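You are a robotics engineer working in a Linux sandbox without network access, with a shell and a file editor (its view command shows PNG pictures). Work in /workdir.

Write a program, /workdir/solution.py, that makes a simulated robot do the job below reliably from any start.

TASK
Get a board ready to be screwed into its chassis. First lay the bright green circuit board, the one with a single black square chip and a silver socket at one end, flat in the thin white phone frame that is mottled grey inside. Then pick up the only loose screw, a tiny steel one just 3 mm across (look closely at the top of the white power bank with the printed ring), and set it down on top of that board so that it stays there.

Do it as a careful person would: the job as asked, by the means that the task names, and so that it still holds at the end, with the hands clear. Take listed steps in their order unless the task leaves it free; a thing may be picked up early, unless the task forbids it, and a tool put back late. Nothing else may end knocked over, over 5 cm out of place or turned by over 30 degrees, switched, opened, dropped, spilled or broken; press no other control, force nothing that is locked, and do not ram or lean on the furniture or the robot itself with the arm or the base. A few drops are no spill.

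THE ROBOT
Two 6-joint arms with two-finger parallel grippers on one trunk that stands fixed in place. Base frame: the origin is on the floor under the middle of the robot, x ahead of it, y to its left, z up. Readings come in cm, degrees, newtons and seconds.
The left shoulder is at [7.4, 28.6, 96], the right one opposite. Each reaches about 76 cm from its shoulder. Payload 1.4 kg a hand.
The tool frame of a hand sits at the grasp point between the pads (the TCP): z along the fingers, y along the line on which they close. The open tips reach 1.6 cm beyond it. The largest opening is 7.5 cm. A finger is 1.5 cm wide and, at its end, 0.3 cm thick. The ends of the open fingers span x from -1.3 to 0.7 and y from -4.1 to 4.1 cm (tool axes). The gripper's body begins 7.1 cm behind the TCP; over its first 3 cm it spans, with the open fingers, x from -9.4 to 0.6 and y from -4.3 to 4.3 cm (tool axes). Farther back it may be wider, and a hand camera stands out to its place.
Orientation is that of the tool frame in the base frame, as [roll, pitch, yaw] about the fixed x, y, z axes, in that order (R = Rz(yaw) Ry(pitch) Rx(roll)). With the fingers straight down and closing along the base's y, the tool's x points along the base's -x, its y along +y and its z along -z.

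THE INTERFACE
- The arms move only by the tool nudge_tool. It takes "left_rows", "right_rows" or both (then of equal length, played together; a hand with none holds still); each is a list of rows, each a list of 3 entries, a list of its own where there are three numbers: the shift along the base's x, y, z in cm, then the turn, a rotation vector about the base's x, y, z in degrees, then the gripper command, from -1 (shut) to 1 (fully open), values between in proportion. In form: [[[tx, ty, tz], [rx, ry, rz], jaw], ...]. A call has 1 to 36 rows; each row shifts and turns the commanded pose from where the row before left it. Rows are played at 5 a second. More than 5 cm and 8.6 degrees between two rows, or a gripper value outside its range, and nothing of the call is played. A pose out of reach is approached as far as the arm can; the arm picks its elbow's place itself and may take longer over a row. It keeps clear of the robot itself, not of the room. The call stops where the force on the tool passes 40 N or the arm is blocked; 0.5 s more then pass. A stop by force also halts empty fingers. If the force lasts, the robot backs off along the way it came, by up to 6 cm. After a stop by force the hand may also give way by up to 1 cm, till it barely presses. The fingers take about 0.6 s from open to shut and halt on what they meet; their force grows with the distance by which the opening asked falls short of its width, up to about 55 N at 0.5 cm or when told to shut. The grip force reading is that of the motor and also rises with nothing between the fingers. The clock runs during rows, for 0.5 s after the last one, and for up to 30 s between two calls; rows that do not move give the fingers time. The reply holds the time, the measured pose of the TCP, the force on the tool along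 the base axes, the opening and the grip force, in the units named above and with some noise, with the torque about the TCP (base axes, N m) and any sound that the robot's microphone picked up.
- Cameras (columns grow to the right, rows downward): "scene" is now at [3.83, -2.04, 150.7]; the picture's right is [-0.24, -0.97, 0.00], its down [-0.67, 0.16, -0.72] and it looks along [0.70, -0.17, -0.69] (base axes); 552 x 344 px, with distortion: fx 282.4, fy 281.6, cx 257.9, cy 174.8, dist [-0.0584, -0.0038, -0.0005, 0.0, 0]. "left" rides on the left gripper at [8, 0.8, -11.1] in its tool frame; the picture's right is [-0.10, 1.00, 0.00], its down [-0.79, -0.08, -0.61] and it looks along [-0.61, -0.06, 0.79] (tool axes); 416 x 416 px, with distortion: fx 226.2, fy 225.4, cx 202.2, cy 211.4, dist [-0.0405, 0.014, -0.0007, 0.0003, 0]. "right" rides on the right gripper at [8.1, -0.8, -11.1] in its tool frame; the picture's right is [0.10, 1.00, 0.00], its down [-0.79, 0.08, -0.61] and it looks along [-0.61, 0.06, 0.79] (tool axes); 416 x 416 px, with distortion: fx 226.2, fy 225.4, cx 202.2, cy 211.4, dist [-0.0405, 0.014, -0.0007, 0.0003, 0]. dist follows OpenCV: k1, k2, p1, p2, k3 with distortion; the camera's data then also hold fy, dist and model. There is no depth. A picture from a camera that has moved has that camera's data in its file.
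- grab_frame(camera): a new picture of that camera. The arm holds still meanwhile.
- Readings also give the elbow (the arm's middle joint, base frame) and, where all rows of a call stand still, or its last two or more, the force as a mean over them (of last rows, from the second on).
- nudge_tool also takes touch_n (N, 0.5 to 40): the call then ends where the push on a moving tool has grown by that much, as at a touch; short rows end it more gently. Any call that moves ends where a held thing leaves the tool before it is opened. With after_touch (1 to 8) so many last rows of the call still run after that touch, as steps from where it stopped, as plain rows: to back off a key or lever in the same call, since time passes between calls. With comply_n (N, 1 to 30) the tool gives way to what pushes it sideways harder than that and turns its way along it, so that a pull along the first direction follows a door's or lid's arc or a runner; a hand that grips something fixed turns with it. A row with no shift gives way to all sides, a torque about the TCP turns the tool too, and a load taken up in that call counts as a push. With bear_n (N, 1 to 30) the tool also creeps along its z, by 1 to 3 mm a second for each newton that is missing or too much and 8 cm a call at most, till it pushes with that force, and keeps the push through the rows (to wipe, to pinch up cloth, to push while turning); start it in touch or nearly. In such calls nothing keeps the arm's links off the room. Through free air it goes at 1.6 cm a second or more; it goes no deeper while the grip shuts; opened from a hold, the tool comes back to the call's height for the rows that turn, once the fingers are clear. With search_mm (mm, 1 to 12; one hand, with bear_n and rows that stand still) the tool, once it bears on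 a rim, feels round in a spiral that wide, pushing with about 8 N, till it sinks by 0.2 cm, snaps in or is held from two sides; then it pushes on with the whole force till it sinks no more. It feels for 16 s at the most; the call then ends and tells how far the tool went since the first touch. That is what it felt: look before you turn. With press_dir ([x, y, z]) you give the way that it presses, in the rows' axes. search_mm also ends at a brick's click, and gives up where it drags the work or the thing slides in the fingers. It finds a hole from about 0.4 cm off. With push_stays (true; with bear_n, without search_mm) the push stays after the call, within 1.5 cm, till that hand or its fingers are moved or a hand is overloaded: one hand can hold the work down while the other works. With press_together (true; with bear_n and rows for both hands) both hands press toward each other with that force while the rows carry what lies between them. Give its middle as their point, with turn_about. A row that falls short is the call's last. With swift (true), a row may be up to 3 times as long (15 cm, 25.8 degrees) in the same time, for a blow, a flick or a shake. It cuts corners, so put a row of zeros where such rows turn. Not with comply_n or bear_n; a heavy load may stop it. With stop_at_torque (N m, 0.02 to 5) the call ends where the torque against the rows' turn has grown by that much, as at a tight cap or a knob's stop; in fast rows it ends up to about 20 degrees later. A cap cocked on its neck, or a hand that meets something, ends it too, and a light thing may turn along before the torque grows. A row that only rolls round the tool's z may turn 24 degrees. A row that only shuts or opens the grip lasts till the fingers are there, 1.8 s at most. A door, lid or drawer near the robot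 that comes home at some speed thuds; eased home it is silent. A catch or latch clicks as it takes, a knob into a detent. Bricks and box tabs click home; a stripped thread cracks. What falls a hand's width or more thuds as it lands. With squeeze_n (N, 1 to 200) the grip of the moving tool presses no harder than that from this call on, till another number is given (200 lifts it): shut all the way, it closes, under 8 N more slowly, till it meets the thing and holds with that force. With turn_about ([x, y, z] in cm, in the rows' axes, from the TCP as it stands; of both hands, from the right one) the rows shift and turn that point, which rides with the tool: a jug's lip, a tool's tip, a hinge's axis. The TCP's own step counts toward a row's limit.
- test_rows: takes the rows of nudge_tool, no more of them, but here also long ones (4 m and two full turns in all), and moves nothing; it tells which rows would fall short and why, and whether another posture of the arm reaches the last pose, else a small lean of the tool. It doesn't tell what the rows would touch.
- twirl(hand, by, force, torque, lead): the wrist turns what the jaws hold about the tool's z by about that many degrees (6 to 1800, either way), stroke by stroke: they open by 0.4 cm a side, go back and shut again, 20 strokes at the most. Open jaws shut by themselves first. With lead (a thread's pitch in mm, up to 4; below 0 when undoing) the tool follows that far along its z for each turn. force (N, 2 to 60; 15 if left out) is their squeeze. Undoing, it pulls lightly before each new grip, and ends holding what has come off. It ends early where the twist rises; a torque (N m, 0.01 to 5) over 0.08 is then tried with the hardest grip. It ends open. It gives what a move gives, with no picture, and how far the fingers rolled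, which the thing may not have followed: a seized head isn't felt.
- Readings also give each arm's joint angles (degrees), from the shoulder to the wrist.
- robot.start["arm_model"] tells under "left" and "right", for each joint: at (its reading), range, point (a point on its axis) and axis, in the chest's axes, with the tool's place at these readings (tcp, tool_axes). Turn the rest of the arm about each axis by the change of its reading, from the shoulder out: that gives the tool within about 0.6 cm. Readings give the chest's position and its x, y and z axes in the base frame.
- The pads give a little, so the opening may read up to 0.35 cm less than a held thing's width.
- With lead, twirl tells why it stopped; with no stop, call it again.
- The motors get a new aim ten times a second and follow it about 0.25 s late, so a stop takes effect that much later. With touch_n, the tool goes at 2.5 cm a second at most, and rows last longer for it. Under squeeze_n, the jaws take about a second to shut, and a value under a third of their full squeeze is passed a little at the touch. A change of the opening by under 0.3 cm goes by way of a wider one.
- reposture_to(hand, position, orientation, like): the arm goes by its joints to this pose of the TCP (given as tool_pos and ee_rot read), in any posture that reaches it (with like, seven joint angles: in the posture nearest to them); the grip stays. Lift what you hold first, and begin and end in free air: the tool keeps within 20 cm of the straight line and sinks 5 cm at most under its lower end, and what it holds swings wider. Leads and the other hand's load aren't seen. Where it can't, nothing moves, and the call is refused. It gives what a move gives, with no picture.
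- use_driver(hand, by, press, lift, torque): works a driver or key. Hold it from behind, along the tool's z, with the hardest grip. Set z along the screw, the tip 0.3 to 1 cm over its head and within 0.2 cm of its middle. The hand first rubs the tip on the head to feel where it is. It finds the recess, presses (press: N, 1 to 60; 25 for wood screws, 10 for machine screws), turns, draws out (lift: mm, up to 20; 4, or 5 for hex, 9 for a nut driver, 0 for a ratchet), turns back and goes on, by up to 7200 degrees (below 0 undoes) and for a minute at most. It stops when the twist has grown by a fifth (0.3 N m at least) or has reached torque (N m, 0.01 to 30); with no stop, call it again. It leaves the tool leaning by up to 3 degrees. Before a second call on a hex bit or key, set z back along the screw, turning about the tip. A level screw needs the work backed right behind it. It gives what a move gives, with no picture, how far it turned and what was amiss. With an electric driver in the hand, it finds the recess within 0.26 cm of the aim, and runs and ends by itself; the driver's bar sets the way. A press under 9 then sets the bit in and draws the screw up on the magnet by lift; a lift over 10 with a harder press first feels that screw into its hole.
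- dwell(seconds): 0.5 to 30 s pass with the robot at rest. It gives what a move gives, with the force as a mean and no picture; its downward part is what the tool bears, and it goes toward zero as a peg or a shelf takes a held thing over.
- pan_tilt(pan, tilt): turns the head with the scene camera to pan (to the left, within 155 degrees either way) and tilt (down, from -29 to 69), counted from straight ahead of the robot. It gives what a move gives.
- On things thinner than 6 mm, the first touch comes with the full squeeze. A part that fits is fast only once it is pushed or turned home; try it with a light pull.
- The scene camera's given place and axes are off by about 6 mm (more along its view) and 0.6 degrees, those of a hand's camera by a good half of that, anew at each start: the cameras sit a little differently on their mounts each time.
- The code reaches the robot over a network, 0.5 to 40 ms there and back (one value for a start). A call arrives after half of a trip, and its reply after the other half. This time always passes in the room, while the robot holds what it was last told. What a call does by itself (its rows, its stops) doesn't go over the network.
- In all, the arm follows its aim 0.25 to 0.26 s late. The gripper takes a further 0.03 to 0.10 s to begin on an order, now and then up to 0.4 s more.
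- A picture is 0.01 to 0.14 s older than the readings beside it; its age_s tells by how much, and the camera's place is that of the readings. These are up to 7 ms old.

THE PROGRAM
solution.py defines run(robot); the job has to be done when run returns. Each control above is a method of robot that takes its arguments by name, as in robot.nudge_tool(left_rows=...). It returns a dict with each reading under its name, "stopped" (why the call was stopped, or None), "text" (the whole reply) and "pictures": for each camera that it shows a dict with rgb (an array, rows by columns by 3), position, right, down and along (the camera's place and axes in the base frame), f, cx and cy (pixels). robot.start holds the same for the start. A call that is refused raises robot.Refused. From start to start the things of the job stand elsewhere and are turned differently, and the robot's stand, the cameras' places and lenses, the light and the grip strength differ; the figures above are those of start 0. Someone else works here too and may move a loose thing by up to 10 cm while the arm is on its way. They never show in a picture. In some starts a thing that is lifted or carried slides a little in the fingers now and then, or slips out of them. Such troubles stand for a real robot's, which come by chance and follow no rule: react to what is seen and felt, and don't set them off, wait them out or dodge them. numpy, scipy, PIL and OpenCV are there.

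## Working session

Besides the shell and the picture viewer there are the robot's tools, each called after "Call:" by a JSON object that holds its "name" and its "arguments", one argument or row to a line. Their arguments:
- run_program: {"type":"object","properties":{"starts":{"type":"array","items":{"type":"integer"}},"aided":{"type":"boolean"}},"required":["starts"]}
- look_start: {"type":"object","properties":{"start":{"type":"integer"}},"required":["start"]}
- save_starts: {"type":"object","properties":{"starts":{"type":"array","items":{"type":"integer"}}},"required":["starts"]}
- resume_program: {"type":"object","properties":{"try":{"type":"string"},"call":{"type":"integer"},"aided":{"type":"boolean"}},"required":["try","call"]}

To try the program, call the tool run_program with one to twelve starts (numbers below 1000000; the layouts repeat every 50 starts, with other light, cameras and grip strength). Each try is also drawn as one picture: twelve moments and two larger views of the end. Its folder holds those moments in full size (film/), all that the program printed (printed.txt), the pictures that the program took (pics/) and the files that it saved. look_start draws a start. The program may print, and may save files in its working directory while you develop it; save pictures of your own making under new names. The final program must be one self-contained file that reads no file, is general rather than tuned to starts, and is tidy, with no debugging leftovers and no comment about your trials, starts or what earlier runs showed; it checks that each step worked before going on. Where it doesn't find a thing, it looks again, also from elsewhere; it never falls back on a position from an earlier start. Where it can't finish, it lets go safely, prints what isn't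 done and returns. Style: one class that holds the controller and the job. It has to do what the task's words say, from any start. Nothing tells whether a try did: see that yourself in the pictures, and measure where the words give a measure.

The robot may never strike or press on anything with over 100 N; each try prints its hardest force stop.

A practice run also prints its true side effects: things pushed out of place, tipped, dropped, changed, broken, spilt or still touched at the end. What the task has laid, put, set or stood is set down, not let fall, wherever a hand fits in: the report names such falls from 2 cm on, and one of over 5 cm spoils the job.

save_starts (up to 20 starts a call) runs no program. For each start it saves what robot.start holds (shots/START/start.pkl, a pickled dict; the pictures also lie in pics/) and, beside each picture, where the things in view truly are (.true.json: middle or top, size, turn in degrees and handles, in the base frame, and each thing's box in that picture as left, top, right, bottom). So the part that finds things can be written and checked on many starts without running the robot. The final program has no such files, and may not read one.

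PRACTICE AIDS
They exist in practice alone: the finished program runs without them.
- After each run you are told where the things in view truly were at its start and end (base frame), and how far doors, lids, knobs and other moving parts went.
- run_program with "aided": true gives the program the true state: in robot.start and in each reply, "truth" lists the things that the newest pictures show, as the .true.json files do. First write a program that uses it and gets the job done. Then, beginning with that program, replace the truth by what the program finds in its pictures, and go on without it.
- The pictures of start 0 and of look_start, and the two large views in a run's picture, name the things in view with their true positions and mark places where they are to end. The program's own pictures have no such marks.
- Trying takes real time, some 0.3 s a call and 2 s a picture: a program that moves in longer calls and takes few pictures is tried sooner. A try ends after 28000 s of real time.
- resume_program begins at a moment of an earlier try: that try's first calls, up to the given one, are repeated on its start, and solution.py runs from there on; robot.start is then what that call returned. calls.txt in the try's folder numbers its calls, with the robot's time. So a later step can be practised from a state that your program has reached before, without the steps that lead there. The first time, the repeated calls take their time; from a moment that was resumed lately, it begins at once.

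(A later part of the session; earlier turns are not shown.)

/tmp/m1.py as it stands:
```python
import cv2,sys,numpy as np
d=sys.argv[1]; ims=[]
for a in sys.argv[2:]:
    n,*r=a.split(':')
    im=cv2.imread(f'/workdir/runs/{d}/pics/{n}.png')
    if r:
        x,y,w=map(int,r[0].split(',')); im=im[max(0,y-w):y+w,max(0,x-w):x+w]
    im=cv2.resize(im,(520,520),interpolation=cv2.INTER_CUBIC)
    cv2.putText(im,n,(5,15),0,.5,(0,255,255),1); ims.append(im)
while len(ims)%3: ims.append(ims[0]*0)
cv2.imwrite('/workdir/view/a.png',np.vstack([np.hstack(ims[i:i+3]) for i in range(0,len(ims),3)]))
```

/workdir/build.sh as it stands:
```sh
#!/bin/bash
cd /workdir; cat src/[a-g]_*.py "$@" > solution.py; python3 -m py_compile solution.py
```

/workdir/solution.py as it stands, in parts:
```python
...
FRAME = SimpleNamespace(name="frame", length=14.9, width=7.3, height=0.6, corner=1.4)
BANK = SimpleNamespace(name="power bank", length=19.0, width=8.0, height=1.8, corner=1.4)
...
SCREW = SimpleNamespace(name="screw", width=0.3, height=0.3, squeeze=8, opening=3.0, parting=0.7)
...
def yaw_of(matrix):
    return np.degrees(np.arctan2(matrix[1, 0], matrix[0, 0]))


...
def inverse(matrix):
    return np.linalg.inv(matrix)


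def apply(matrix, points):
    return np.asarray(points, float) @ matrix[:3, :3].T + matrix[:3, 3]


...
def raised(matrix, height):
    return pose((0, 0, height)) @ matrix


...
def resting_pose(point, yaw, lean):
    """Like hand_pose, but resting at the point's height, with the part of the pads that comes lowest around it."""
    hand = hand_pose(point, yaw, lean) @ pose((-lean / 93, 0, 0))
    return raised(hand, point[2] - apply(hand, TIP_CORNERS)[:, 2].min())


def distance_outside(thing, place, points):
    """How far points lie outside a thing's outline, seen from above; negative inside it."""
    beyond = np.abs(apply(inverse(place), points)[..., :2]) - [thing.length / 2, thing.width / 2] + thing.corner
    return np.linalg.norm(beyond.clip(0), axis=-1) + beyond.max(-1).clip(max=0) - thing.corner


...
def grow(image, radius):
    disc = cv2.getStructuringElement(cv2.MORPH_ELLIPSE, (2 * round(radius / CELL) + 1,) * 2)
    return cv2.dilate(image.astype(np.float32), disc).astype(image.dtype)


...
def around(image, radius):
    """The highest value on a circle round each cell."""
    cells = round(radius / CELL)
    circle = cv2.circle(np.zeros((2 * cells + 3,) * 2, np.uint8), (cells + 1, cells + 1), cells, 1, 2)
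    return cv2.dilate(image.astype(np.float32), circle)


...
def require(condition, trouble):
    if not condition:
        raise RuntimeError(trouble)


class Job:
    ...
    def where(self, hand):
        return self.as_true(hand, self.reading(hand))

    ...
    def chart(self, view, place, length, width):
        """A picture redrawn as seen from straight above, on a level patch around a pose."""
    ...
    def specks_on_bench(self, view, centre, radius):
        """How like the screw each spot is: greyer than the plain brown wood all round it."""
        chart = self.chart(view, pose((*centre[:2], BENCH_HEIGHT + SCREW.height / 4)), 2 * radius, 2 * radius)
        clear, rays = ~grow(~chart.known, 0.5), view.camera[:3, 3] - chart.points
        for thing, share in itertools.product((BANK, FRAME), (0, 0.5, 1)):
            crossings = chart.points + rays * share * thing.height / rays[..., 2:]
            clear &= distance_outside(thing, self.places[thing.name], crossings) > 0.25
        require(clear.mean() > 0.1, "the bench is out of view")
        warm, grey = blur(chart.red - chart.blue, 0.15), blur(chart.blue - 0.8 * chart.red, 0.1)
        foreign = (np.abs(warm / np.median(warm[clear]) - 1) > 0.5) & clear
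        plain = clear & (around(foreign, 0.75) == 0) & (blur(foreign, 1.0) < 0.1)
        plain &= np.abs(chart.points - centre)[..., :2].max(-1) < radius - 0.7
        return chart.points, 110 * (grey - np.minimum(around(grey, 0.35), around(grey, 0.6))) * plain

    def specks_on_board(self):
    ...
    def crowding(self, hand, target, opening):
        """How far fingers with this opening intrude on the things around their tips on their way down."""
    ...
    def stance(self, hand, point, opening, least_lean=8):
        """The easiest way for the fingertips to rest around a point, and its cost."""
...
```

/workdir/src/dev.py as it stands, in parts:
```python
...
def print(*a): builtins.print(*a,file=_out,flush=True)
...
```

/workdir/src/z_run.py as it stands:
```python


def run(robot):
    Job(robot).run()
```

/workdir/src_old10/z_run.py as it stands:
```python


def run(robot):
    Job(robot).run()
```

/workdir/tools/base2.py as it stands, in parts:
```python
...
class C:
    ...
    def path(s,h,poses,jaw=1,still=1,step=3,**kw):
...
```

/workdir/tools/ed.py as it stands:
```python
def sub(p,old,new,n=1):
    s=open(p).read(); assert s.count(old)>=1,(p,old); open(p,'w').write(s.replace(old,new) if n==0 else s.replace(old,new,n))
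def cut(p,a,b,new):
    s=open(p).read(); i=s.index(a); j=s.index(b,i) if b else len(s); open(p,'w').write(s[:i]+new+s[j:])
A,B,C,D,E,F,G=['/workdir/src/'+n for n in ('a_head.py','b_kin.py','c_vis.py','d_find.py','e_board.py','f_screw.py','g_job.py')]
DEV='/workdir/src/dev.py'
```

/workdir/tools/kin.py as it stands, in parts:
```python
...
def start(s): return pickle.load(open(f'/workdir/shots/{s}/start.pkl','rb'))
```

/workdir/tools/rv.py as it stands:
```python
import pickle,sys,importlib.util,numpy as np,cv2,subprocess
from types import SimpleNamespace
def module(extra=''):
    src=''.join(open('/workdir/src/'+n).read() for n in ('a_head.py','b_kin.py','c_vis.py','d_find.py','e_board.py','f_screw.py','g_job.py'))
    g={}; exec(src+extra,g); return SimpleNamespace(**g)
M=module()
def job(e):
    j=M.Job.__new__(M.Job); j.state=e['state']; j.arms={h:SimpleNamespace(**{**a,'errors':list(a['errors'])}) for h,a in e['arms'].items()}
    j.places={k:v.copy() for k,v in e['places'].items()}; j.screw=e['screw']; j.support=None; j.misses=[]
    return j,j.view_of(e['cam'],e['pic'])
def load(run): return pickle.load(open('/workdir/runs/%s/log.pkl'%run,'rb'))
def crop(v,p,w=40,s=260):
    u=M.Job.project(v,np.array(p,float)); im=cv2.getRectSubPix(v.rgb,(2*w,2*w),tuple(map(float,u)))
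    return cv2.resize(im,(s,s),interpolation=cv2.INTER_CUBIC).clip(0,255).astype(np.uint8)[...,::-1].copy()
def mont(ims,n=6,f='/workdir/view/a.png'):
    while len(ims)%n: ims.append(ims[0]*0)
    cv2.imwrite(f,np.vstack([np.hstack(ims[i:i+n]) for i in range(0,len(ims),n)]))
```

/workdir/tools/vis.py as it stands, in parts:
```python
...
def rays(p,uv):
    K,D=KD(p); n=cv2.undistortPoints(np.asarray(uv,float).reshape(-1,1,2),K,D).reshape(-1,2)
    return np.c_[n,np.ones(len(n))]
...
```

View /workdir/view/a.png

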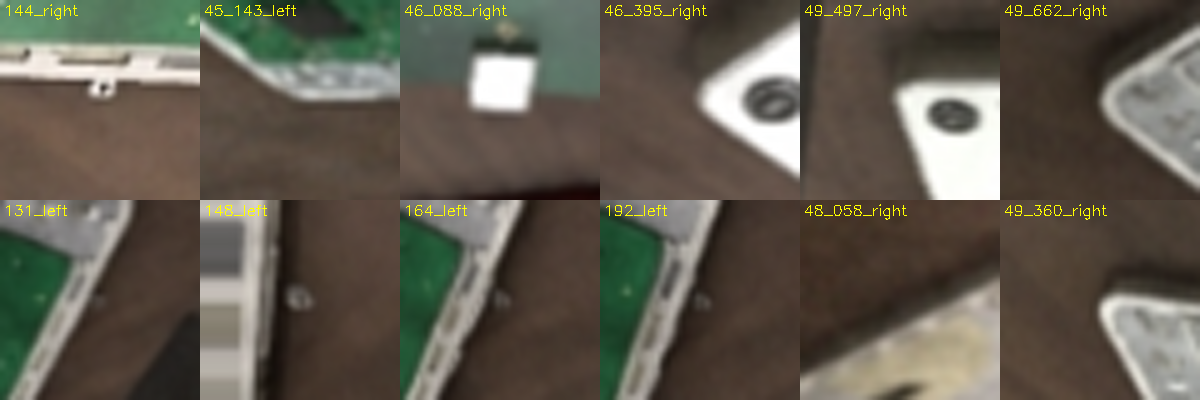

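```bash
cd /workdir; cat > /tmp/ed9.py <<'EOF'
exec(open('tools/ed.py').read())
sub(F,'''        clear, rays = ~grow(~chart.known, 0.5), view.camera[:3, 3] - chart.points
        for thing, share in itertools.product((BANK, FRAME), (0, 0.5, 1)):
            crossings = chart.points + rays * share * thing.height / rays[..., 2:]
            clear &= distance_outside(thing, self.places[thing.name], crossings) > 0.25
        require(clear.mean() > 0.1, "the bench is out of view")
''','''        gap, rays = np.inf, view.camera[:3, 3] - chart.points
        for thing, share in itertools.product((BANK, FRAME), (0, 0.5, 1)):
            crossings = chart.points + rays * share * thing.height / rays[..., 2:]
            gap = np.minimum(gap, distance_outside(thing, self.places[thing.name], crossings))
        clear = ~grow(~chart.known, 0.5) & (gap > 0.25)
        require(clear.mean() > 0.1, "the bench is out of view")
''')
sub(F,'''        return chart.points, 110 * (grey - np.minimum(around(grey, 0.35), around(grey, 0.6))) * plain
''','''        wood = np.where(gap > 0.14, grey, grey.min())
        return chart.points, 110 * (grey - np.minimum(around(wood, 0.35), around(wood, 0.6))) * plain
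''')
EOF
cp -r src src_old11; python3 /tmp/ed9.py && ./build.sh src/z_run.py; awk 'length>120' solution.py; diff final_v3.py solution.py; cat > /tmp/b6.py <<'EOF'
import sys; sys.path.insert(0,'/workdir/tools')
from rv import *
np.set_printoptions(precision=1,suppress=True)
j=M.Job(SimpleNamespace(start=pickle.load(open('/workdir/shots/40/start.pkl','rb'))))
for n,v,pl in pickle.load(open('/tmp/v40.pkl','rb')):
    j.places=pl; F=pl['frame']; c=M.apply(F,(3.1,-4.1,0))
    P,S=j.specks_on_bench(v,c,10); i=np.unravel_index(S.argmax(),S.shape); print(n,'%.1f'%S[i],M.apply(M.inverse(F),P[i])[:2])
j.places['board']=M.raised(F,0.3)
for h in M.HANDS:
    s=j.stance(h,c,M.SCREW.opening,14); print(h,s, j.crowding(h,M.resting_pose(c,s.yaw,s.lean),3.0) if s.cost<1e9 else None, M.yaw_of(F))
EOF
python3 /tmp/b6.py
```

```text
926c926
<         clear, rays = ~grow(~chart.known, 0.5), view.camera[:3, 3] - chart.points
---
>         gap, rays = np.inf, view.camera[:3, 3] - chart.points
929c929,930
<             clear &= distance_outside(thing, self.places[thing.name], crossings) > 0.25
---
>             gap = np.minimum(gap, distance_outside(thing, self.places[thing.name], crossings))
>         clear = ~grow(~chart.known, 0.5) & (gap > 0.25)
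935c936,937
<         return chart.points, 110 * (grey - np.minimum(around(grey, 0.35), around(grey, 0.6))) * plain
---
>         wood = np.where(gap > 0.14, grey, grey.min())
>         return chart.points, 110 * (grey - np.minimum(around(wood, 0.35), around(wood, 0.6))) * plain
099_right 1.7 [  4.7 -10.7]
102_right 2.1 [-1.1 -4.7]
104_right 2.5 [-5.3 -7.8]
125_right 2.2 [1.7 4.5]
127_right 1.8 [11.2 -2. ]
131_left 10.6 [ 3. -4.]
137_right 2.3 [ 4.6 -9.9]
141_left 2.2 [-5.4 -5.6]
144_right 10.1 [ 2.9 -4.2]
148_left 20.4 [ 3.1 -4. ]
151_right 2.1 [-2.3 -4.9]
164_left 12.9 [ 3. -4.]
175_right 1.9 [  4.4 -12.1]
192_left 9.3 [ 3.1 -3.9]
195_right 2.2 [-2.  -6.2]
199_left 2.2 [ 8.5 -0.2]
left namespace(cost=np.float64(31.761773056878905), yaw=np.float64(21.135124279749682), lean=14) 0.5390443264219726 112.75838086223972
right namespace(cost=np.float64(28.177315504501667), yaw=np.float64(20.14365859282806), lean=16) 0.5469328876125417 112.75838086223972
```

Call:
{"name": "run_program", "arguments": {
  "starts": [310,311,312,313,314,315,316,317,318,319],
  "aided": false
}}

```text
start 310: the program ran to its end; ended at 2411 s after 1070 calls; force stops 0; side effects: loose screw tipped; picture: runs/073_start310/film.png
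truly, at the start (base frame, cm): charging board middle [42.5, -17.8, 76.3], turned 171.0 degrees; white phone frame middle [69.4, -8.6, 76.3], turned -107.0 degrees; wireless power bank middle [52.9, 15.0, 76.9], turned 0.0 degrees; power bank button middle [55.4, 6.9, 77.9], slid to -0.0 (shut 0.0, open 0.2); red opened phone middle [73.5, 7.0, 76.4], turned -90.0 degrees
truly, at the end (base frame, cm): charging board middle [69.4, -8.8, 76.9], turned -107.0 degrees; white phone frame middle [69.2, -8.5, 76.3], turned -107.0 degrees; wireless power bank middle [52.9, 14.9, 76.9], turned 0.0 degrees
truly, parts that move: power bank button slides from 0 (shut) to 2 (open) mm: -0 at the start, -0 to -0 on the way, -0 at the end; hot plate dial turns from -50 (shut) to 50 (open) degrees: -50 at the start, -50 to -50 on the way, -50 at the end; charger lid turns from 0 (shut) to 105 (open) degrees: -0 at the start, -0 to -0 on the way, -0 at the end; hot plate power button slides from 0 (shut) to 2 (open) mm: -0 at the start, -0 to -0 on the way, -0 at the end; charger power button slides from 0 (shut) to 2 (open) mm: -0 at the start, -0 to -0 on the way, -0 at the end; alcohol spray bottle trigger turns from 0 (shut) to 20 (open) degrees: -0 at the start, -0 to -0 on the way, -0 at the end; soldering iron power button slides from 0 (shut) to 2 (open) mm: -0 at the start, -0 to -0 on the way, -0 at the end
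Trouble: the fingers missed the screw.
Trouble: the fingers missed the screw.
Trouble: the fingers missed the screw.
Trouble: the left hand doesn't come down where it should.
Trouble: the screw is nowhere to be seen.
Trouble: the fingers missed the screw.
Trouble: the left hand can't reach down there.
Trouble: the screw is nowhere to be seen.
Trouble: the screw is nowhere to be seen.
Trouble: the fingers missed the screw.
Trouble: the screw is nowhere to be seen.
Trouble: the fingers have no room around the screw.
Trouble: the screw is nowhere to be seen.
Not done: the screw isn't set on the board.

start 311: the program ran to its end; ended at 166 s after 93 calls; force stops 0; side effects: none; picture: runs/073_start311/film.png
truly, at the start (base frame, cm): charging board middle [36.4, -16.1, 76.3], turned -80.0 degrees; white phone frame middle [57.6, -11.0, 76.3], turned 105.0 degrees; power bank button middle [45.4, 6.9, 77.9], slid to -0.0 (shut 0.0, open 0.2); wireless power bank middle [42.9, 15.0, 76.9], turned 0.0 degrees; red opened phone middle [63.5, 7.0, 76.4], turned -90.0 degrees
truly, at the end (base frame, cm): charging board middle [55.5, -5.6, 76.9], turned -75.0 degrees; white phone frame middle [55.4, -5.7, 76.3], turned 105.0 degrees; wireless power bank middle [42.8, 14.6, 76.9], turned 0.0 degrees
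truly, parts that move: power bank button slides from 0 (shut) to 2 (open) mm: -0 at the start, -0 to -0 on the way, -0 at the end; hot plate dial turns from -50 (shut) to 50 (open) degrees: -50 at the start, -50 to -50 on the way, -50 at the end; charger lid turns from 0 (shut) to 105 (open) degrees: -0 at the start, -0 to -0 on the way, -0 at the end; charger power button slides from 0 (shut) to 2 (open) mm: -0 at the start, -0 to -0 on the way, -0 at the end; hot plate power button slides from 0 (shut) to 2 (open) mm: -0 at the start, -0 to -0 on the way, -0 at the end

start 312: the program ran to its end; ended at 512 s after 301 calls; force stops 0; side effects: none; picture: runs/073_start312/film.png
truly, at the start (base frame, cm): charging board middle [52.3, -21.3, 76.3], turned 74.0 degrees; white phone frame middle [68.0, -17.9, 76.3], turned 133.0 degrees; wireless power bank middle [52.9, 10.0, 76.9], turned 0.0 degrees; power bank button middle [55.4, 1.9, 77.9], slid to -0.0 (shut 0.0, open 0.2)
truly, at the end (base frame, cm): charging board middle [68.5, -17.9, 76.9], turned 135.0 degrees; white phone frame middle [68.1, -18.0, 76.3], turned 133.0 degrees; wireless power bank middle [52.9, 10.0, 76.9], turned 0.0 degrees
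truly, parts that move: power bank button slides from 0 (shut) to 2 (open) mm: -0 at the start, -0 to -0 on the way, -0 at the end; hot plate dial turns from -50 (shut) to 50 (open) degrees: -50 at the start, -50 to -50 on the way, -50 at the end; charger lid turns from 0 (shut) to 105 (open) degrees: -0 at the start, -0 to -0 on the way, -0 at the end; charger power button slides from 0 (shut) to 2 (open) mm: -0 at the start, -0 to -0 on the way, -0 at the end; hot plate power button slides from 0 (shut) to 2 (open) mm: -0 at the start, -0 to -0 on the way, -0 at the end
Trouble: the frame is no longer where it was.
Trouble: the right hand stopped: stopped in row 10 (right hand): the held thing left the tool; the commanded pose is now the measured one.
Trouble: the right hand stopped: stopped in row 8 (right hand): the held thing left the tool; the commanded pose is now the measured one.
Trouble: the right hand stopped: stopped in row 7 (right hand): the held thing left the tool; the commanded pose is now the measured one.

start 313: the program ran to its end; ended at 249 s after 125 calls; force stops 0; side effects: none; picture: runs/073_start313/film.png
truly, at the start (base frame, cm): charging board middle [48.6, -29.5, 76.3], turned -152.0 degrees; white phone frame middle [66.5, -6.5, 76.3], turned 87.0 degrees; power bank button middle [50.4, 6.9, 77.9], slid to -0.0 (shut 0.0, open 0.2); wireless power bank middle [47.9, 15.0, 76.9], turned 0.0 degrees
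truly, at the end (base frame, cm): charging board middle [66.1, -6.4, 76.9], turned -93.0 degrees; white phone frame middle [66.5, -6.5, 76.3], turned 87.0 degrees; wireless power bank middle [47.9, 14.9, 76.9], turned 0.0 degrees; power bank button middle [50.4, 6.8, 77.9], slid to -0.0 (shut 0.0, open 0.2)
truly, parts that move: power bank button slides from 0 (shut) to 2 (open) mm: -0 at the start, -0 to -0 on the way, -0 at the end; hot plate dial turns from -50 (shut) to 50 (open) degrees: -50 at the start, -50 to -50 on the way, -50 at the end; hot plate power button slides from 0 (shut) to 2 (open) mm: -0 at the start, -0 to -0 on the way, -0 at the end; charger lid turns from 0 (shut) to 105 (open) degrees: -0 at the start, -0 to -0 on the way, -0 at the end; alcohol spray bottle trigger turns from 0 (shut) to 20 (open) degrees: -0 at the start, -0 to -0 on the way, -0 at the end; charger power button slides from 0 (shut) to 2 (open) mm: -0 at the start, -0 to -0 on the way, -0 at the end
Trouble: the fingers missed the screw.

start 314: the program ran to its end; ended at 277 s after 153 calls; force stops 0; side effects: none; picture: runs/073_start314/film.png
truly, at the start (base frame, cm): charging board middle [35.0, -4.8, 76.3], turned -161.0 degrees; white phone frame middle [48.0, -2.0, 76.3], turned -90.0 degrees; wireless power bank middle [42.9, 15.0, 76.9], turned 0.0 degrees; power bank button middle [45.4, 6.9, 77.9], slid to -0.0 (shut 0.0, open 0.2); red opened phone middle [63.5, 7.0, 76.4], turned -90.0 degrees
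truly, at the end (base frame, cm): charging board middle [48.2, -1.9, 76.9], turned -90.0 degrees; white phone frame middle [48.0, -2.0, 76.3], turned -90.0 degrees; wireless power bank middle [43.1, 15.4, 76.9], turned 0.0 degrees; power bank button middle [45.6, 7.3, 77.9], slid to -0.0 (shut 0.0, open 0.2)
truly, parts that move: power bank button slides from 0 (shut) to 2 (open) mm: -0 at the start, -0 to -0 on the way, -0 at the end; hot plate dial turns from -50 (shut) to 50 (open) degrees: -50 at the start, -50 to -50 on the way, -50 at the end; hot plate power button slides from 0 (shut) to 2 (open) mm: -0 at the start, -0 to -0 on the way, -0 at the end; charger lid turns from 0 (shut) to 105 (open) degrees: -0 at the start, -0 to -0 on the way, -0 at the end; charger power button slides from 0 (shut) to 2 (open) mm: -0 at the start, -0 to -0 on the way, -0 at the end
Trouble: the frame is no longer where it was.

start 315: the program ran to its end; ended at 212 s after 129 calls; force stops 0; side effects: none; picture: runs/073_start315/film.png
truly, at the start (base frame, cm): charging board middle [45.3, -24.0, 76.3], turned -169.0 degrees; white phone frame middle [62.8, -11.7, 76.3], turned -98.0 degrees; wireless power bank middle [47.9, 10.0, 76.9], turned 0.0 degrees; power bank button middle [50.4, 1.9, 77.9], slid to -0.0 (shut 0.0, open 0.2)
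truly, at the end (base frame, cm): charging board middle [62.8, -12.0, 76.9], turned -98.0 degrees; white phone frame middle [62.8, -11.7, 76.3], turned -98.0 degrees; wireless power bank middle [47.9, 10.0, 76.9], turned 0.0 degrees
truly, parts that move: power bank button slides from 0 (shut) to 2 (open) mm: -0 at the start, -0 to -0 on the way, -0 at the end; hot plate dial turns from -50 (shut) to 50 (open) degrees: -50 at the start, -50 to -50 on the way, -50 at the end; charger lid turns from 0 (shut) to 105 (open) degrees: -0 at the start, -0 to -0 on the way, -0 at the end; hot plate power button slides from 0 (shut) to 2 (open) mm: -0 at the start, -0 to -0 on the way, -0 at the end; charger power button slides from 0 (shut) to 2 (open) mm: -0 at the start, -0 to -0 on the way, -0 at the end

start 316: the program ran to its end; ended at 239 s after 134 calls; force stops 0; side effects: none; picture: runs/073_start316/film.png
truly, at the start (base frame, cm): charging board middle [48.8, -27.4, 76.3], turned -178.0 degrees; white phone frame middle [50.9, -15.2, 76.3], turned 175.0 degrees; power bank button middle [45.4, 6.9, 77.9], slid to -0.0 (shut 0.0, open 0.2); wireless power bank middle [42.9, 15.0, 76.9], turned 0.0 degrees; red opened phone middle [63.5, 7.0, 76.4], turned -90.0 degrees
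truly, at the end (base frame, cm): charging board middle [51.7, -15.1, 76.9], turned 175.0 degrees; white phone frame middle [50.9, -15.2, 76.3], turned 175.0 degrees; wireless power bank middle [42.9, 15.0, 76.9], turned 0.0 degrees
truly, parts that move: power bank button slides from 0 (shut) to 2 (open) mm: -0 at the start, -0 to -0 on the way, -0 at the end; hot plate dial turns from -50 (shut) to 50 (open) degrees: -50 at the start, -50 to -50 on the way, -50 at the end; charger lid turns from 0 (shut) to 105 (open) degrees: -0 at the start, -0 to -0 on the way, -0 at the end; charger power button slides from 0 (shut) to 2 (open) mm: -0 at the start, -0 to -0 on the way, -0 at the end; hot plate power button slides from 0 (shut) to 2 (open) mm: -0 at the start, -0 to -0 on the way, -0 at the end
Trouble: the fingers missed the screw.

start 317: the program ran to its end; ended at 276 s after 149 calls; force stops 0; side effects: none; picture: runs/073_start317/film.png
truly, at the start (base frame, cm): charging board middle [44.1, -17.0, 76.3], turned -114.0 degrees; white phone frame middle [57.1, -2.7, 76.3], turned 150.0 degrees; power bank button middle [50.4, 11.9, 77.9], slid to -0.0 (shut 0.0, open 0.2); wireless power bank middle [47.9, 20.0, 76.9], turned 0.0 degrees
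truly, at the end (base frame, cm): charging board middle [47.8, -2.8, 76.9], turned -31.0 degrees; white phone frame middle [47.2, -3.2, 76.3], turned 149.0 degrees; wireless power bank middle [47.9, 19.8, 76.9], turned 0.0 degrees
truly, parts that move: power bank button slides from 0 (shut) to 2 (open) mm: -0 at the start, -0 to -0 on the way, -0 at the end; hot plate dial turns from -50 (shut) to 50 (open) degrees: -50 at the start, -50 to -50 on the way, -50 at the end; charger lid turns from 0 (shut) to 105 (open) degrees: -0 at the start, -0 to -0 on the way, -0 at the end; hot plate power button slides from 0 (shut) to 2 (open) mm: -0 at the start, -0 to -0 on the way, -0 at the end; charger power button slides from 0 (shut) to 2 (open) mm: -0 at the start, -0 to -0 on the way, -0 at the end; alcohol spray bottle trigger turns from 0 (shut) to 20 (open) degrees: -0 at the start, -0 to -0 on the way, -0 at the end
Trouble: the right hand's camera doesn't find the frame.

start 318: the program ran to its end; ended at 520 s after 288 calls; force stops 0; side effects: none; picture: runs/073_start318/film.png
truly, at the start (base frame, cm): charging board middle [44.6, -25.3, 76.3], turned -117.0 degrees; white phone frame middle [58.4, -10.8, 76.3], turned -4.0 degrees; wireless power bank middle [47.9, 10.0, 76.9], turned 0.0 degrees; power bank button middle [50.4, 1.9, 77.9], slid to -0.0 (shut 0.0, open 0.2); red opened phone middle [68.5, 2.0, 76.4], turned -90.0 degrees
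truly, at the end (base frame, cm): charging board middle [38.0, -19.7, 76.3], turned -97.0 degrees; white phone frame middle [49.6, -8.4, 76.3], turned -5.0 degrees; wireless power bank middle [47.9, 10.0, 76.9], turned 0.0 degrees
truly, parts that move: power bank button slides from 0 (shut) to 2 (open) mm: -0 at the start, -0 to -0 on the way, -0 at the end; hot plate dial turns from -50 (shut) to 50 (open) degrees: -50 at the start, -50 to -50 on the way, -50 at the end; charger lid turns from 0 (shut) to 105 (open) degrees: -0 at the start, -0 to -0 on the way, -0 at the end; hot plate power button slides from 0 (shut) to 2 (open) mm: -0 at the start, -0 to -0 on the way, -0 at the end; charger power button slides from 0 (shut) to 2 (open) mm: -0 at the start, -0 to -0 on the way, -0 at the end; soldering iron power button slides from 0 (shut) to 2 (open) mm: -0 at the start, -0 to -0 on the way, -0 at the end
Trouble: the right hand stopped: stopped in row 10 (right hand): the held thing left the tool; the commanded pose is now the measured one.
Trouble: the fingers missed the board.
Trouble: the fingers missed the board.
Trouble: the fingers missed the board.
Trouble: the fingers missed the board.
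Trouble: the fingers missed the board.
Trouble: the fingers missed the board.
Trouble: the fingers missed the board.
Trouble: the fingers missed the board.
Trouble: the fingers missed the board.
Not done: the board isn't laid in the frame.
Not done: the screw isn't set on the board.

start 319: the program ran to its end; ended at 382 s after 213 calls; force stops 0; side effects: none; picture: runs/073_start319/film.png
truly, at the start (base frame, cm): charging board middle [39.3, -29.7, 76.3], turned 34.0 degrees; white phone frame middle [62.9, -11.8, 76.3], turned -86.0 degrees; wireless power bank middle [47.9, 10.0, 76.9], turned 0.0 degrees; power bank button middle [50.4, 1.9, 77.9], slid to -0.0 (shut 0.0, open 0.2); red opened phone middle [68.5, 2.0, 76.4], turned -90.0 degrees
truly, at the end (base frame, cm): charging board middle [63.1, -11.4, 76.9], turned 96.0 degrees; white phone frame middle [62.9, -11.8, 76.3], turned -86.0 degrees; wireless power bank middle [47.9, 10.0, 76.9], turned 0.0 degrees
truly, parts that move: power bank button slides from 0 (shut) to 2 (open) mm: -0 at the start, -0 to -0 on the way, -0 at the end; hot plate dial turns from -50 (shut) to 50 (open) degrees: -50 at the start, -50 to -50 on the way, -50 at the end; charger lid turns from 0 (shut) to 105 (open) degrees: -0 at the start, -0 to -0 on the way, -0 at the end; alcohol spray bottle trigger turns from 0 (shut) to 20 (open) degrees: -0 at the start, -0 to -0 on the way, -0 at the end; hot plate power button slides from 0 (shut) to 2 (open) mm: -0 at the start, -0 to -0 on the way, -0 at the end; charger power button slides from 0 (shut) to 2 (open) mm: -0 at the start, -0 to -0 on the way, -0 at the end
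Trouble: the right hand stopped: stopped in row 8 (right hand): the held thing left the tool; the commanded pose is now the measured one.
Trouble: the right hand stopped: stopped in row 8 (right hand): the held thing left the tool; the commanded pose is now the measured one.
Trouble: the right hand stopped: stopped in row 7 (right hand): the held thing left the tool; the commanded pose is now the measured one.
```

```bash
cd /workdir; cp solution.py final_v4.py; cat src/e_board.py; cat /tmp/ls.py; sed -n 30,110p runs/073_start318/calls.txt | cut -c1-60 | tr '\n' ';'; ls runs/073_start318/pics/*.png | xargs -n1 basename | tr '\n' ' '
```

```text
    # ------------------------------------------------------------------ the board

    def socket_ahead(self, view, board):
        """The board's pose, turned so that its x axis points from the black chip to the socket."""
        patch = np.array(CHIP) + list(itertools.product(np.linspace(-0.5, 0.5, 5), np.linspace(-0.5, 0.5, 5), [0]))
        return min([board, board @ pose(turn=(0, 0, 180))],
                   key=lambda end: np.median(self.sample(view.rgb[..., 1], self.project(view, apply(end, patch)))))

    def board_grips(self):
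        """The ways to hold the board, by its long edges or by its socket, with the hand's pose in its axes."""
        def grip(hand, width, cost):
            cost += 0.3 * lean + 0.12 * max(0, lean - 30) ** 2
            return SimpleNamespace(name=BOARD.name, pose=hand, width=width, parting=width + 1.4, cost=cost,
                                   squeeze=15 if width == BOARD.width else 25)

        for lean, yaw in itertools.product(range(6, 43, 6), (0, 180)):
            yield grip(resting_pose(SOCKET.foot, yaw + 90, lean), SOCKET.length, 0)
            yield grip(resting_pose(SOCKET.foot, yaw, lean), SOCKET.width, 12)
            for along in (0, -3):
                hand = pose(turn=(0, 0, yaw)) @ resting_pose((along, 0, 0), 0, lean)
                tips = apply(self.places[BOARD.name] @ hand, [[0, -3.9, 0], [0, 3.9, 0]])
                if all(distance_outside(other, self.places[other.name], tips).min() > 1 for other in (FRAME, BANK)):
                    yield grip(hand, BOARD.width, abs(along))

    def seat(self, flip, along, roll=0, pitch=0):
        """The board's pose in the frame; if tilted, it stands on one edge there, ready to be laid down."""
        flat = self.places[FRAME.name] @ pose((0, 0, FRAME.height), (0, 0, flip)) @ pose((along, 0, 0))
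        edge = (np.sign(pitch) * BOARD.length / 2, -np.sign(roll) * BOARD.width / 2, 0)
        return flat @ about(edge, (roll, pitch, 0))

    def strain(self, hand, target, margin):
        """How awkward a pose is: more so with a stretched elbow, infinitely when out of reach."""
        angles = self.solve(hand, self.as_read(hand, target), margin)
        if angles is None or -target[2, 2] < np.cos(np.radians(STEEPEST_LEAN)):
            return np.inf
        return 0.5 * max(0, 50 - angles[2])

    def easiest_seat(self, hand, grip, margin, worst=np.inf):
        """The cost and the terms of the flattest, most central seat that the hand reaches with this grip."""
        tilts = {(roll, 0) for roll in range(-24, 25, 4)} | {(0, pitch) for pitch in range(-12, 13, 4)}
        options = sorted((abs(roll) + 1.3 * abs(pitch) + 3 * abs(along), flip, along, roll, pitch)
                         for flip in (0, 180) for along in (0, -1.2, 1.2) for roll, pitch in tilts)
        best = None
        for cost, *terms in options:
            if cost < worst:
                cost += self.strain(hand, self.seat(*terms) @ grip, margin)
                if cost < worst:
                    worst, best = cost, terms
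        return worst, best

    def plan_board(self, hands):
        """Choose the hand and the grip that both pick the board up and lay it in the frame."""
        best, plan = 80, None
        for grip, hand in itertools.product(sorted(self.board_grips(), key=lambda grip: grip.cost), hands):
            if grip.cost < best:
                cost = grip.cost + self.strain(hand, self.places[BOARD.name] @ grip.pose, 4)
                rest, terms = self.easiest_seat(hand, grip.pose, 5, best - cost)
                if terms:
                    best, plan = cost + rest, (hand, grip)
        require(plan, "no grip both picks the board up and reaches the frame")
        return plan

    def sight_board(self, view):
        """The loose board's pose; where it touches the frame, it need not lie level."""
        board = self.places[BOARD.name]
        points = list(itertools.product(np.linspace(-4.5, 4.5, 7), np.linspace(-3, 3, 5), [0]))
        if distance_outside(FRAME, self.places[FRAME.name], apply(board, points)).min() > 0.8:
            return self.spot(view, BOARD)
        fit = self.best_fit(view, BOARD, board, (6.0, 0.5))
        require(fit, f"the {view.name} hand's camera doesn't find the board at the frame")
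        self.places[BOARD.name] = fit.pose
        return fit.pose

    def pick_board(self, hand, grip):
        """Close in on the board by sight till the fingers straddle the right spot, and lift it."""
        def sight():
            return self.sight_board(self.look(hand)) @ grip.pose

        self.set_jaw(hand, min(grip.width + 2.2, WIDEST_OPENING))
        target = self.approach(hand, self.places[BOARD.name] @ grip.pose, (7, 3), sight)
        self.land(hand, target, (0.7 if grip.width == BOARD.width else 0.35, 0.6), 0.5, sight)
        self.grasp(hand, grip)
        self.rise(hand)

    def held_board(self, view, grip):
        """The grip, put right for any slide that the camera sees; a droop evens out as the board is set down."""
        fit = self.best_fit(view, BOARD, view.hand @ inverse(grip), (6.0, 0.4), 0)
        require(self.holds(view.name), "the board is no longer in the hand")
        seen = inverse(fit.pose) @ view.hand if fit else grip
        if seen[2, 3] < grip[2, 3] - 0.15:
            return grip
        return pose((seen - grip)[:3, 3]) @ about(grip[:3, 3], (0, 0, yaw_of(seen @ inverse(grip)))) @ grip

    def seating_pose(self, hand, grip):
        """The hand's pose that seats the board, and the pose in which the board then lies."""
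        terms = self.easiest_seat(hand, grip, 3)[1]
        require(terms, "the frame is out of reach with this grip")
        return self.seat(*terms) @ grip, self.seat(*terms[:2])

    def sight_seat(self, hand, grip):
        """Look at the frame from where the hand will hold the board, which then hides it."""
        def sight():
            self.spot(self.look(hand), FRAME)
            return self.seating_pose(hand, grip)[0]

        self.approach(hand, self.seating_pose(hand, grip)[0], (7, 3), sight)
        self.lift(hand, 4)

    def confirm_frame(self, view):
        """Make sure that the frame is still under the board, unless it has turned up there after such a doubt."""
        place = self.places[FRAME.name]
        fit = self.best_fit(view, FRAME, place, (1.5, 0.5), 0)
        witnesses = self.doubted_places + ([fit.pose] if fit else [])
        if all(np.linalg.norm((witness - place)[:2, 3]) > 2 for witness in witnesses):
            self.doubted_places.append(place)
            require(False, "the frame is no longer where it was")

    def place_board(self, hand, grip):
        """Carry the board over the frame, see how it sits in the fingers, set it down and let go."""
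        self.travel(hand, self.above(hand, self.seating_pose(hand, grip)[0], 2.5))
        view = self.look(hand)
        self.confirm_frame(view)
        target, self.places[BOARD.name] = self.seating_pose(hand, self.held_board(view, grip))
        self.land(hand, target, (0.3, 0.3), 0.05)
        self.release(hand)

    def board_is_seated(self):
        """Whether the board lies flat on the frame's floor and within its outline."""
        centre = self.places[BOARD.name][:3, 3]
        if distance_outside(FRAME, self.places[FRAME.name], centre) > 0.5:
            return False
        view = self.inspect(self.bare_view.name if self.bare_view else self.nearer_hand(centre), FRAME)
        board, eye = self.sight_board(view), view.camera[:3, 3]
        ray = board[:3, 3] - eye
        board[:3, 3] = eye + ray * (BENCH_HEIGHT + FRAME.height - eye[2]) / ray[2]
        self.board_view, view.board = view, board
        overhang = distance_outside(FRAME, self.places[FRAME.name], apply(board, self.rim_of(BOARD))).max()
        allowed = 0.5 if self.bare_view or len(self.troubles) > 3 else 0.15
        return overhang < allowed and board[2, 2] > np.cos(np.radians(4))

    def lay_board(self):
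        self.survey()
        if not self.board_is_seated():
            hand = self.plan_board(HANDS)[0]
            self.inspect(hand, FRAME)
            grip = self.plan_board([hand])[1]
            self.sight_seat(hand, grip.pose)
            self.pick_board(hand, grip)
            self.place_board(hand, grip.pose)
            require(self.board_is_seated(), "the board doesn't lie flat within the frame")

import json,glob,sys
r=sys.argv[1]; a,b=int(sys.argv[2]),int(sys.argv[3])
import numpy as np
for f in sorted(glob.glob(r+'/pics/*.json'),key=lambda f:int(f.split('/')[-1].split('_')[0])):
    n=int(f.split('/')[-1].split('_')[0])
    if a<=n<=b:
        d=json.load(open(f)); p=np.array(d['position']); al=np.array(d['along']); hit=p+al*(76-p[2])/al[2]
        print(f.split('/')[-1][:-5],np.round(p,1),np.round(hit[:2],1))
30 56.5 s grab_frame;31 59.2 s nudge_tool;32 61.3 s nudge_tool;33 63.7 s nudge_tool;34 65.4 s nudge_tool;35 67.1 s nudge_tool;36 71.4 s nudge_tool;37 72.5 s pan_tilt;38 72.5 s grab_frame;39 78.4 s nudge_tool;40 78.4 s grab_frame;41 81.4 s nudge_tool;42 81.4 s grab_frame;43 83.5 s nudge_tool;44 83.5 s grab_frame;45 86.0 s nudge_tool;46 87.1 s nudge_tool;47 91.2 s nudge_tool;48 91.2 s grab_frame;49 93.3 s nudge_tool;50 93.3 s grab_frame;51 97.0 s nudge_tool;52 98.3 s nudge_tool;53 99.2 s nudge_tool;54 100.1 s nudge_tool;55 101.0 s nudge_tool;56 101.9 s nudge_tool;57 102.8 s nudge_tool;58 102.8 s grab_frame;59 108.7 s nudge_tool;60 110.4 s nudge_tool;61 112.3 s nudge_tool;62 113.5 s nudge_tool;63 115.2 s nudge_tool;64 121.5 s nudge_tool;65 122.5 s pan_tilt;66 122.5 s grab_frame;67 128.5 s nudge_tool;68 128.5 s grab_frame;69 131.3 s nudge_tool;70 131.3 s grab_frame;71 133.4 s nudge_tool;72 133.4 s grab_frame;73 136.0 s nudge_tool;74 137.1 s nudge_tool;75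 141.2 s nudge_tool;76 141.2 s grab_frame;77 143.5 s nudge_tool;78 143.5 s grab_frame;79 147.2 s nudge_tool;80 148.5 s nudge_tool;81 149.4 s nudge_tool;82 150.3 s nudge_tool;83 151.2 s nudge_tool;84 152.1 s nudge_tool;85 153.0 s nudge_tool;86 153.0 s grab_frame;87 158.8 s nudge_tool;88 160.2 s nudge_tool;89 162.3 s nudge_tool;90 163.5 s nudge_tool;91 165.2 s nudge_tool;92 171.7 s nudge_tool;93 172.7 s pan_tilt;94 172.7 s grab_frame;95 178.7 s nudge_tool;96 178.7 s grab_frame;97 181.6 s nudge_tool;98 181.6 s grab_frame;99 183.7 s nudge_tool;100 183.7 s grab_frame;101 186.0 s nudge_tool;102 187.1 s nudge_tool;103 191.2 s nudge_tool;104 191.2 s grab_frame;105 193.5 s nudge_tool;106 193.5 s grab_frame;107 197.2 s nudge_tool;108 198.6 s nudge_tool;109 199.4 s nudge_tool;110 200.4 s nudge_tool;000_left.png 000_right.png 000_scene.png 005_scene.png 008_right.png 011_right.png 013_right.png 017_right.png 019_right.png 025_right.png 027_right.png 038_right.png 049_scene.png 052_right.png 054_right.png 057_right.png 062_right.png 064_right.png 074_right.png 085_scene.png 087_right.png 090_right.png 092_right.png 097_right.png 099_right.png 108_right.png 118_scene.png 120_right.png 122_right.png 125_right.png 129_right.png 132_right.png 140_right.png 150_scene.png 152_right.png 154_right.png 156_right.png 161_right.png 163_right.png 172_right.png 181_scene.png 183_right.png 185_right.png 187_right.png 192_right.png 194_right.png 203_right.png 212_scene.png 214_right.png 216_right.png 218_right.png 223_right.png 225_right.png 233_right.png 242_scene.png 244_right.png 246_right.png 248_right.png 252_right.png 255_right.png 263_right.png 272_scene.png 274_right.png 276_right.png 278_right.png 282_right.png 284_right.png 293_right.png 302_scene.png 304_right.png 306_right.png 308_right.png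 312_right.png 314_right.png 323_right.png 
```

View /workdir/runs/073_start318/film.png

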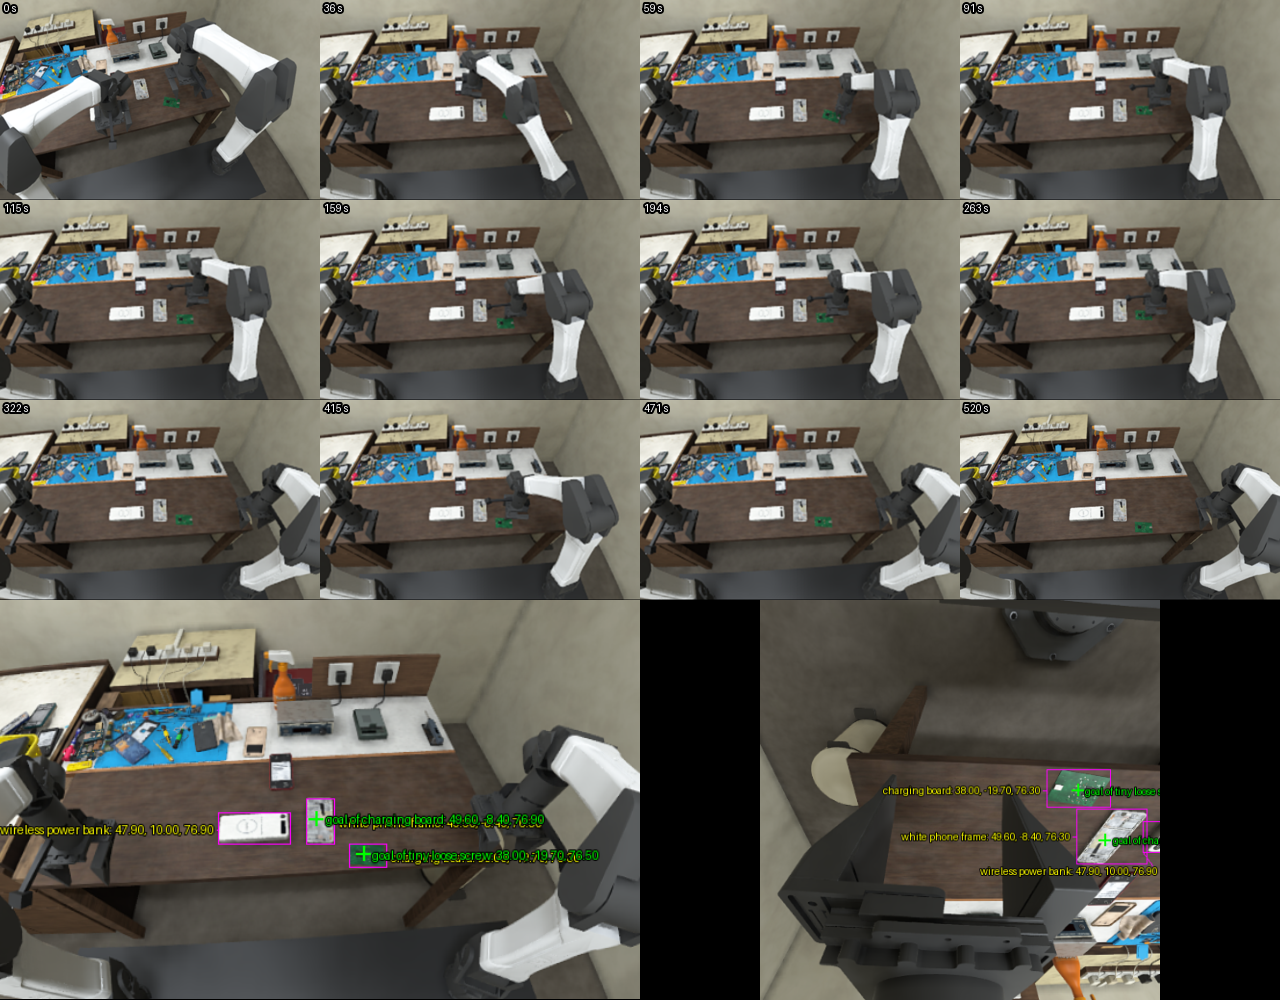

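```bash
cd /workdir; python3 /tmp/m1.py 073_start318 027_right 074_right 108_right 140_right 172_right 323_right; grep -n "def grasp" -B14 -A22 src/b_kin.py; grep -n "def land" -A36 src/b_kin.py
```

```text
235-
236-    def rise(self, hand, height=CARRY_HEIGHT):
237-        lack = height - self.where(hand)[2, 3]
238-        if lack > 0.5:
239-            self.lift(hand, lack)
240-
241-    def narrow(self, hand):
242-        """Bring the fingers to a gap from which they shut gently on a thin thing; from others they pinch it hard."""
243-        for wider in (1.16, 1.14, 1.17, 1.15, 1.18, 1.16):
244-            self.set_jaw(hand, wider)
245-            self.set_jaw(hand, 0.74)
246-            if 0.68 < self.opening(hand) < 0.81:
247-                return
248-
249:    def grasp(self, hand, thing):
250-        """Shut the fingers on the thing between them; fingers that rise meanwhile, or meet, have slid over it."""
251-        arm, height = self.arms[hand], self.reading(hand)[2, 3]
252-        with suppress(RuntimeError):
253-            self.set_jaw(hand, 0, squeeze_n=thing.squeeze)
254-        arm.load, arm.taken_at = thing, self.where(hand)
255-        slid_over = thing is SCREW and (self.reading(hand)[2, 3] > height + 0.09 or self.opening(hand) < 0.025)
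256-        if self.state["stopped"] or slid_over or not self.holds(hand):
257-            self.release(hand)
258-            require(False, f"the fingers missed the {thing.name}")
259-
260-    def opening(self, hand):
261-        return self.state[hand + "_opening"]
262-
263-    def holds(self, hand):
264-        """Whether the load is still there, allowing for how far it sinks into the pads."""
265-        load = self.arms[hand].load
266-        if load is None or self.state[hand + "_finger_force"] < 1.5:
267-            return False
268-        return 0.93 * load.width - 0.38 < self.opening(hand) < load.width + 0.4
269-
270-    def release(self, hand):
271-        arm = self.arms[hand]
178:    def land(self, hand, target, tolerance, depth, sight=None):
179-        """Bring the hand down on a surface, again till it rests on the target, which sight() may put right."""
180-        drift = np.zeros(3)
181-        for _ in range(6):
182-            aim = pose(-drift) @ self.as_read(hand, target)
183-            self.poise(hand, aim, max(min(tolerance) / 2, 0.1))
184-            self.touch_down(hand, aim[2, 3] - depth)
185-            target = sight() if sight else target
186-            if self.is_over(hand, target, tolerance):
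187-                return target
188-            drift += 0.7 * ((self.reading(hand) - aim)[:3, 3] * [1, 1, 0] - drift)
189-            self.lift(hand, POISE_HEIGHT)
190-        require(False, f"the {hand} hand doesn't come down where it should")
191-
192-    def poise(self, hand, goal, tolerance):
193-        """Settle a shoulder's turn above the goal; a fading wiggle frees the joints from their friction."""
194-        aim = self.swung(hand, goal, POISE_HEIGHT)
195-        for _ in range(4):
196-            angles = self.solve(hand, aim, 0)
197-            require(angles is not None, f"the {hand} hand can't reach down there")
198-            wiggle = [angles + np.array([0.5, 0, -1.1, 0.7, 0.6, 0.7]) * (-1) ** k * (1 - k / 8) for k in range(8)]
199-            self.play(hand, [aim] * 3 + [self.forward(hand, each)[0] for each in wiggle] + [aim], speed=6)
200-            here = self.reading(hand)
201-            landing = self.swung(hand, here, goal[2, 3] - here[2, 3])
202-            shift, turn = (goal - landing)[:3, 3], turn_of(goal @ inverse(landing))
203-            if np.linalg.norm(shift) < tolerance and np.linalg.norm(turn) < 5 * tolerance:
204-                return
205-            aim = pose(0.7 * shift) @ about(aim[:3, 3], 0.7 * turn) @ aim
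206-
207-    def touch_down(self, hand, floor):
208-        """Lower the hand by the shoulder till it reads this height or trails its aim more than it does in free air."""
209-        arm = self.arms[hand]
210-        step, least_lag = POISE_HEIGHT, np.inf
211-        for _ in range(20):
212-            self.play(hand, [self.swung(hand, arm.aim, -step)], speed=2.5)
213-            here = self.reading(hand)
214-            arm.touched_at = here[2, 3]
```

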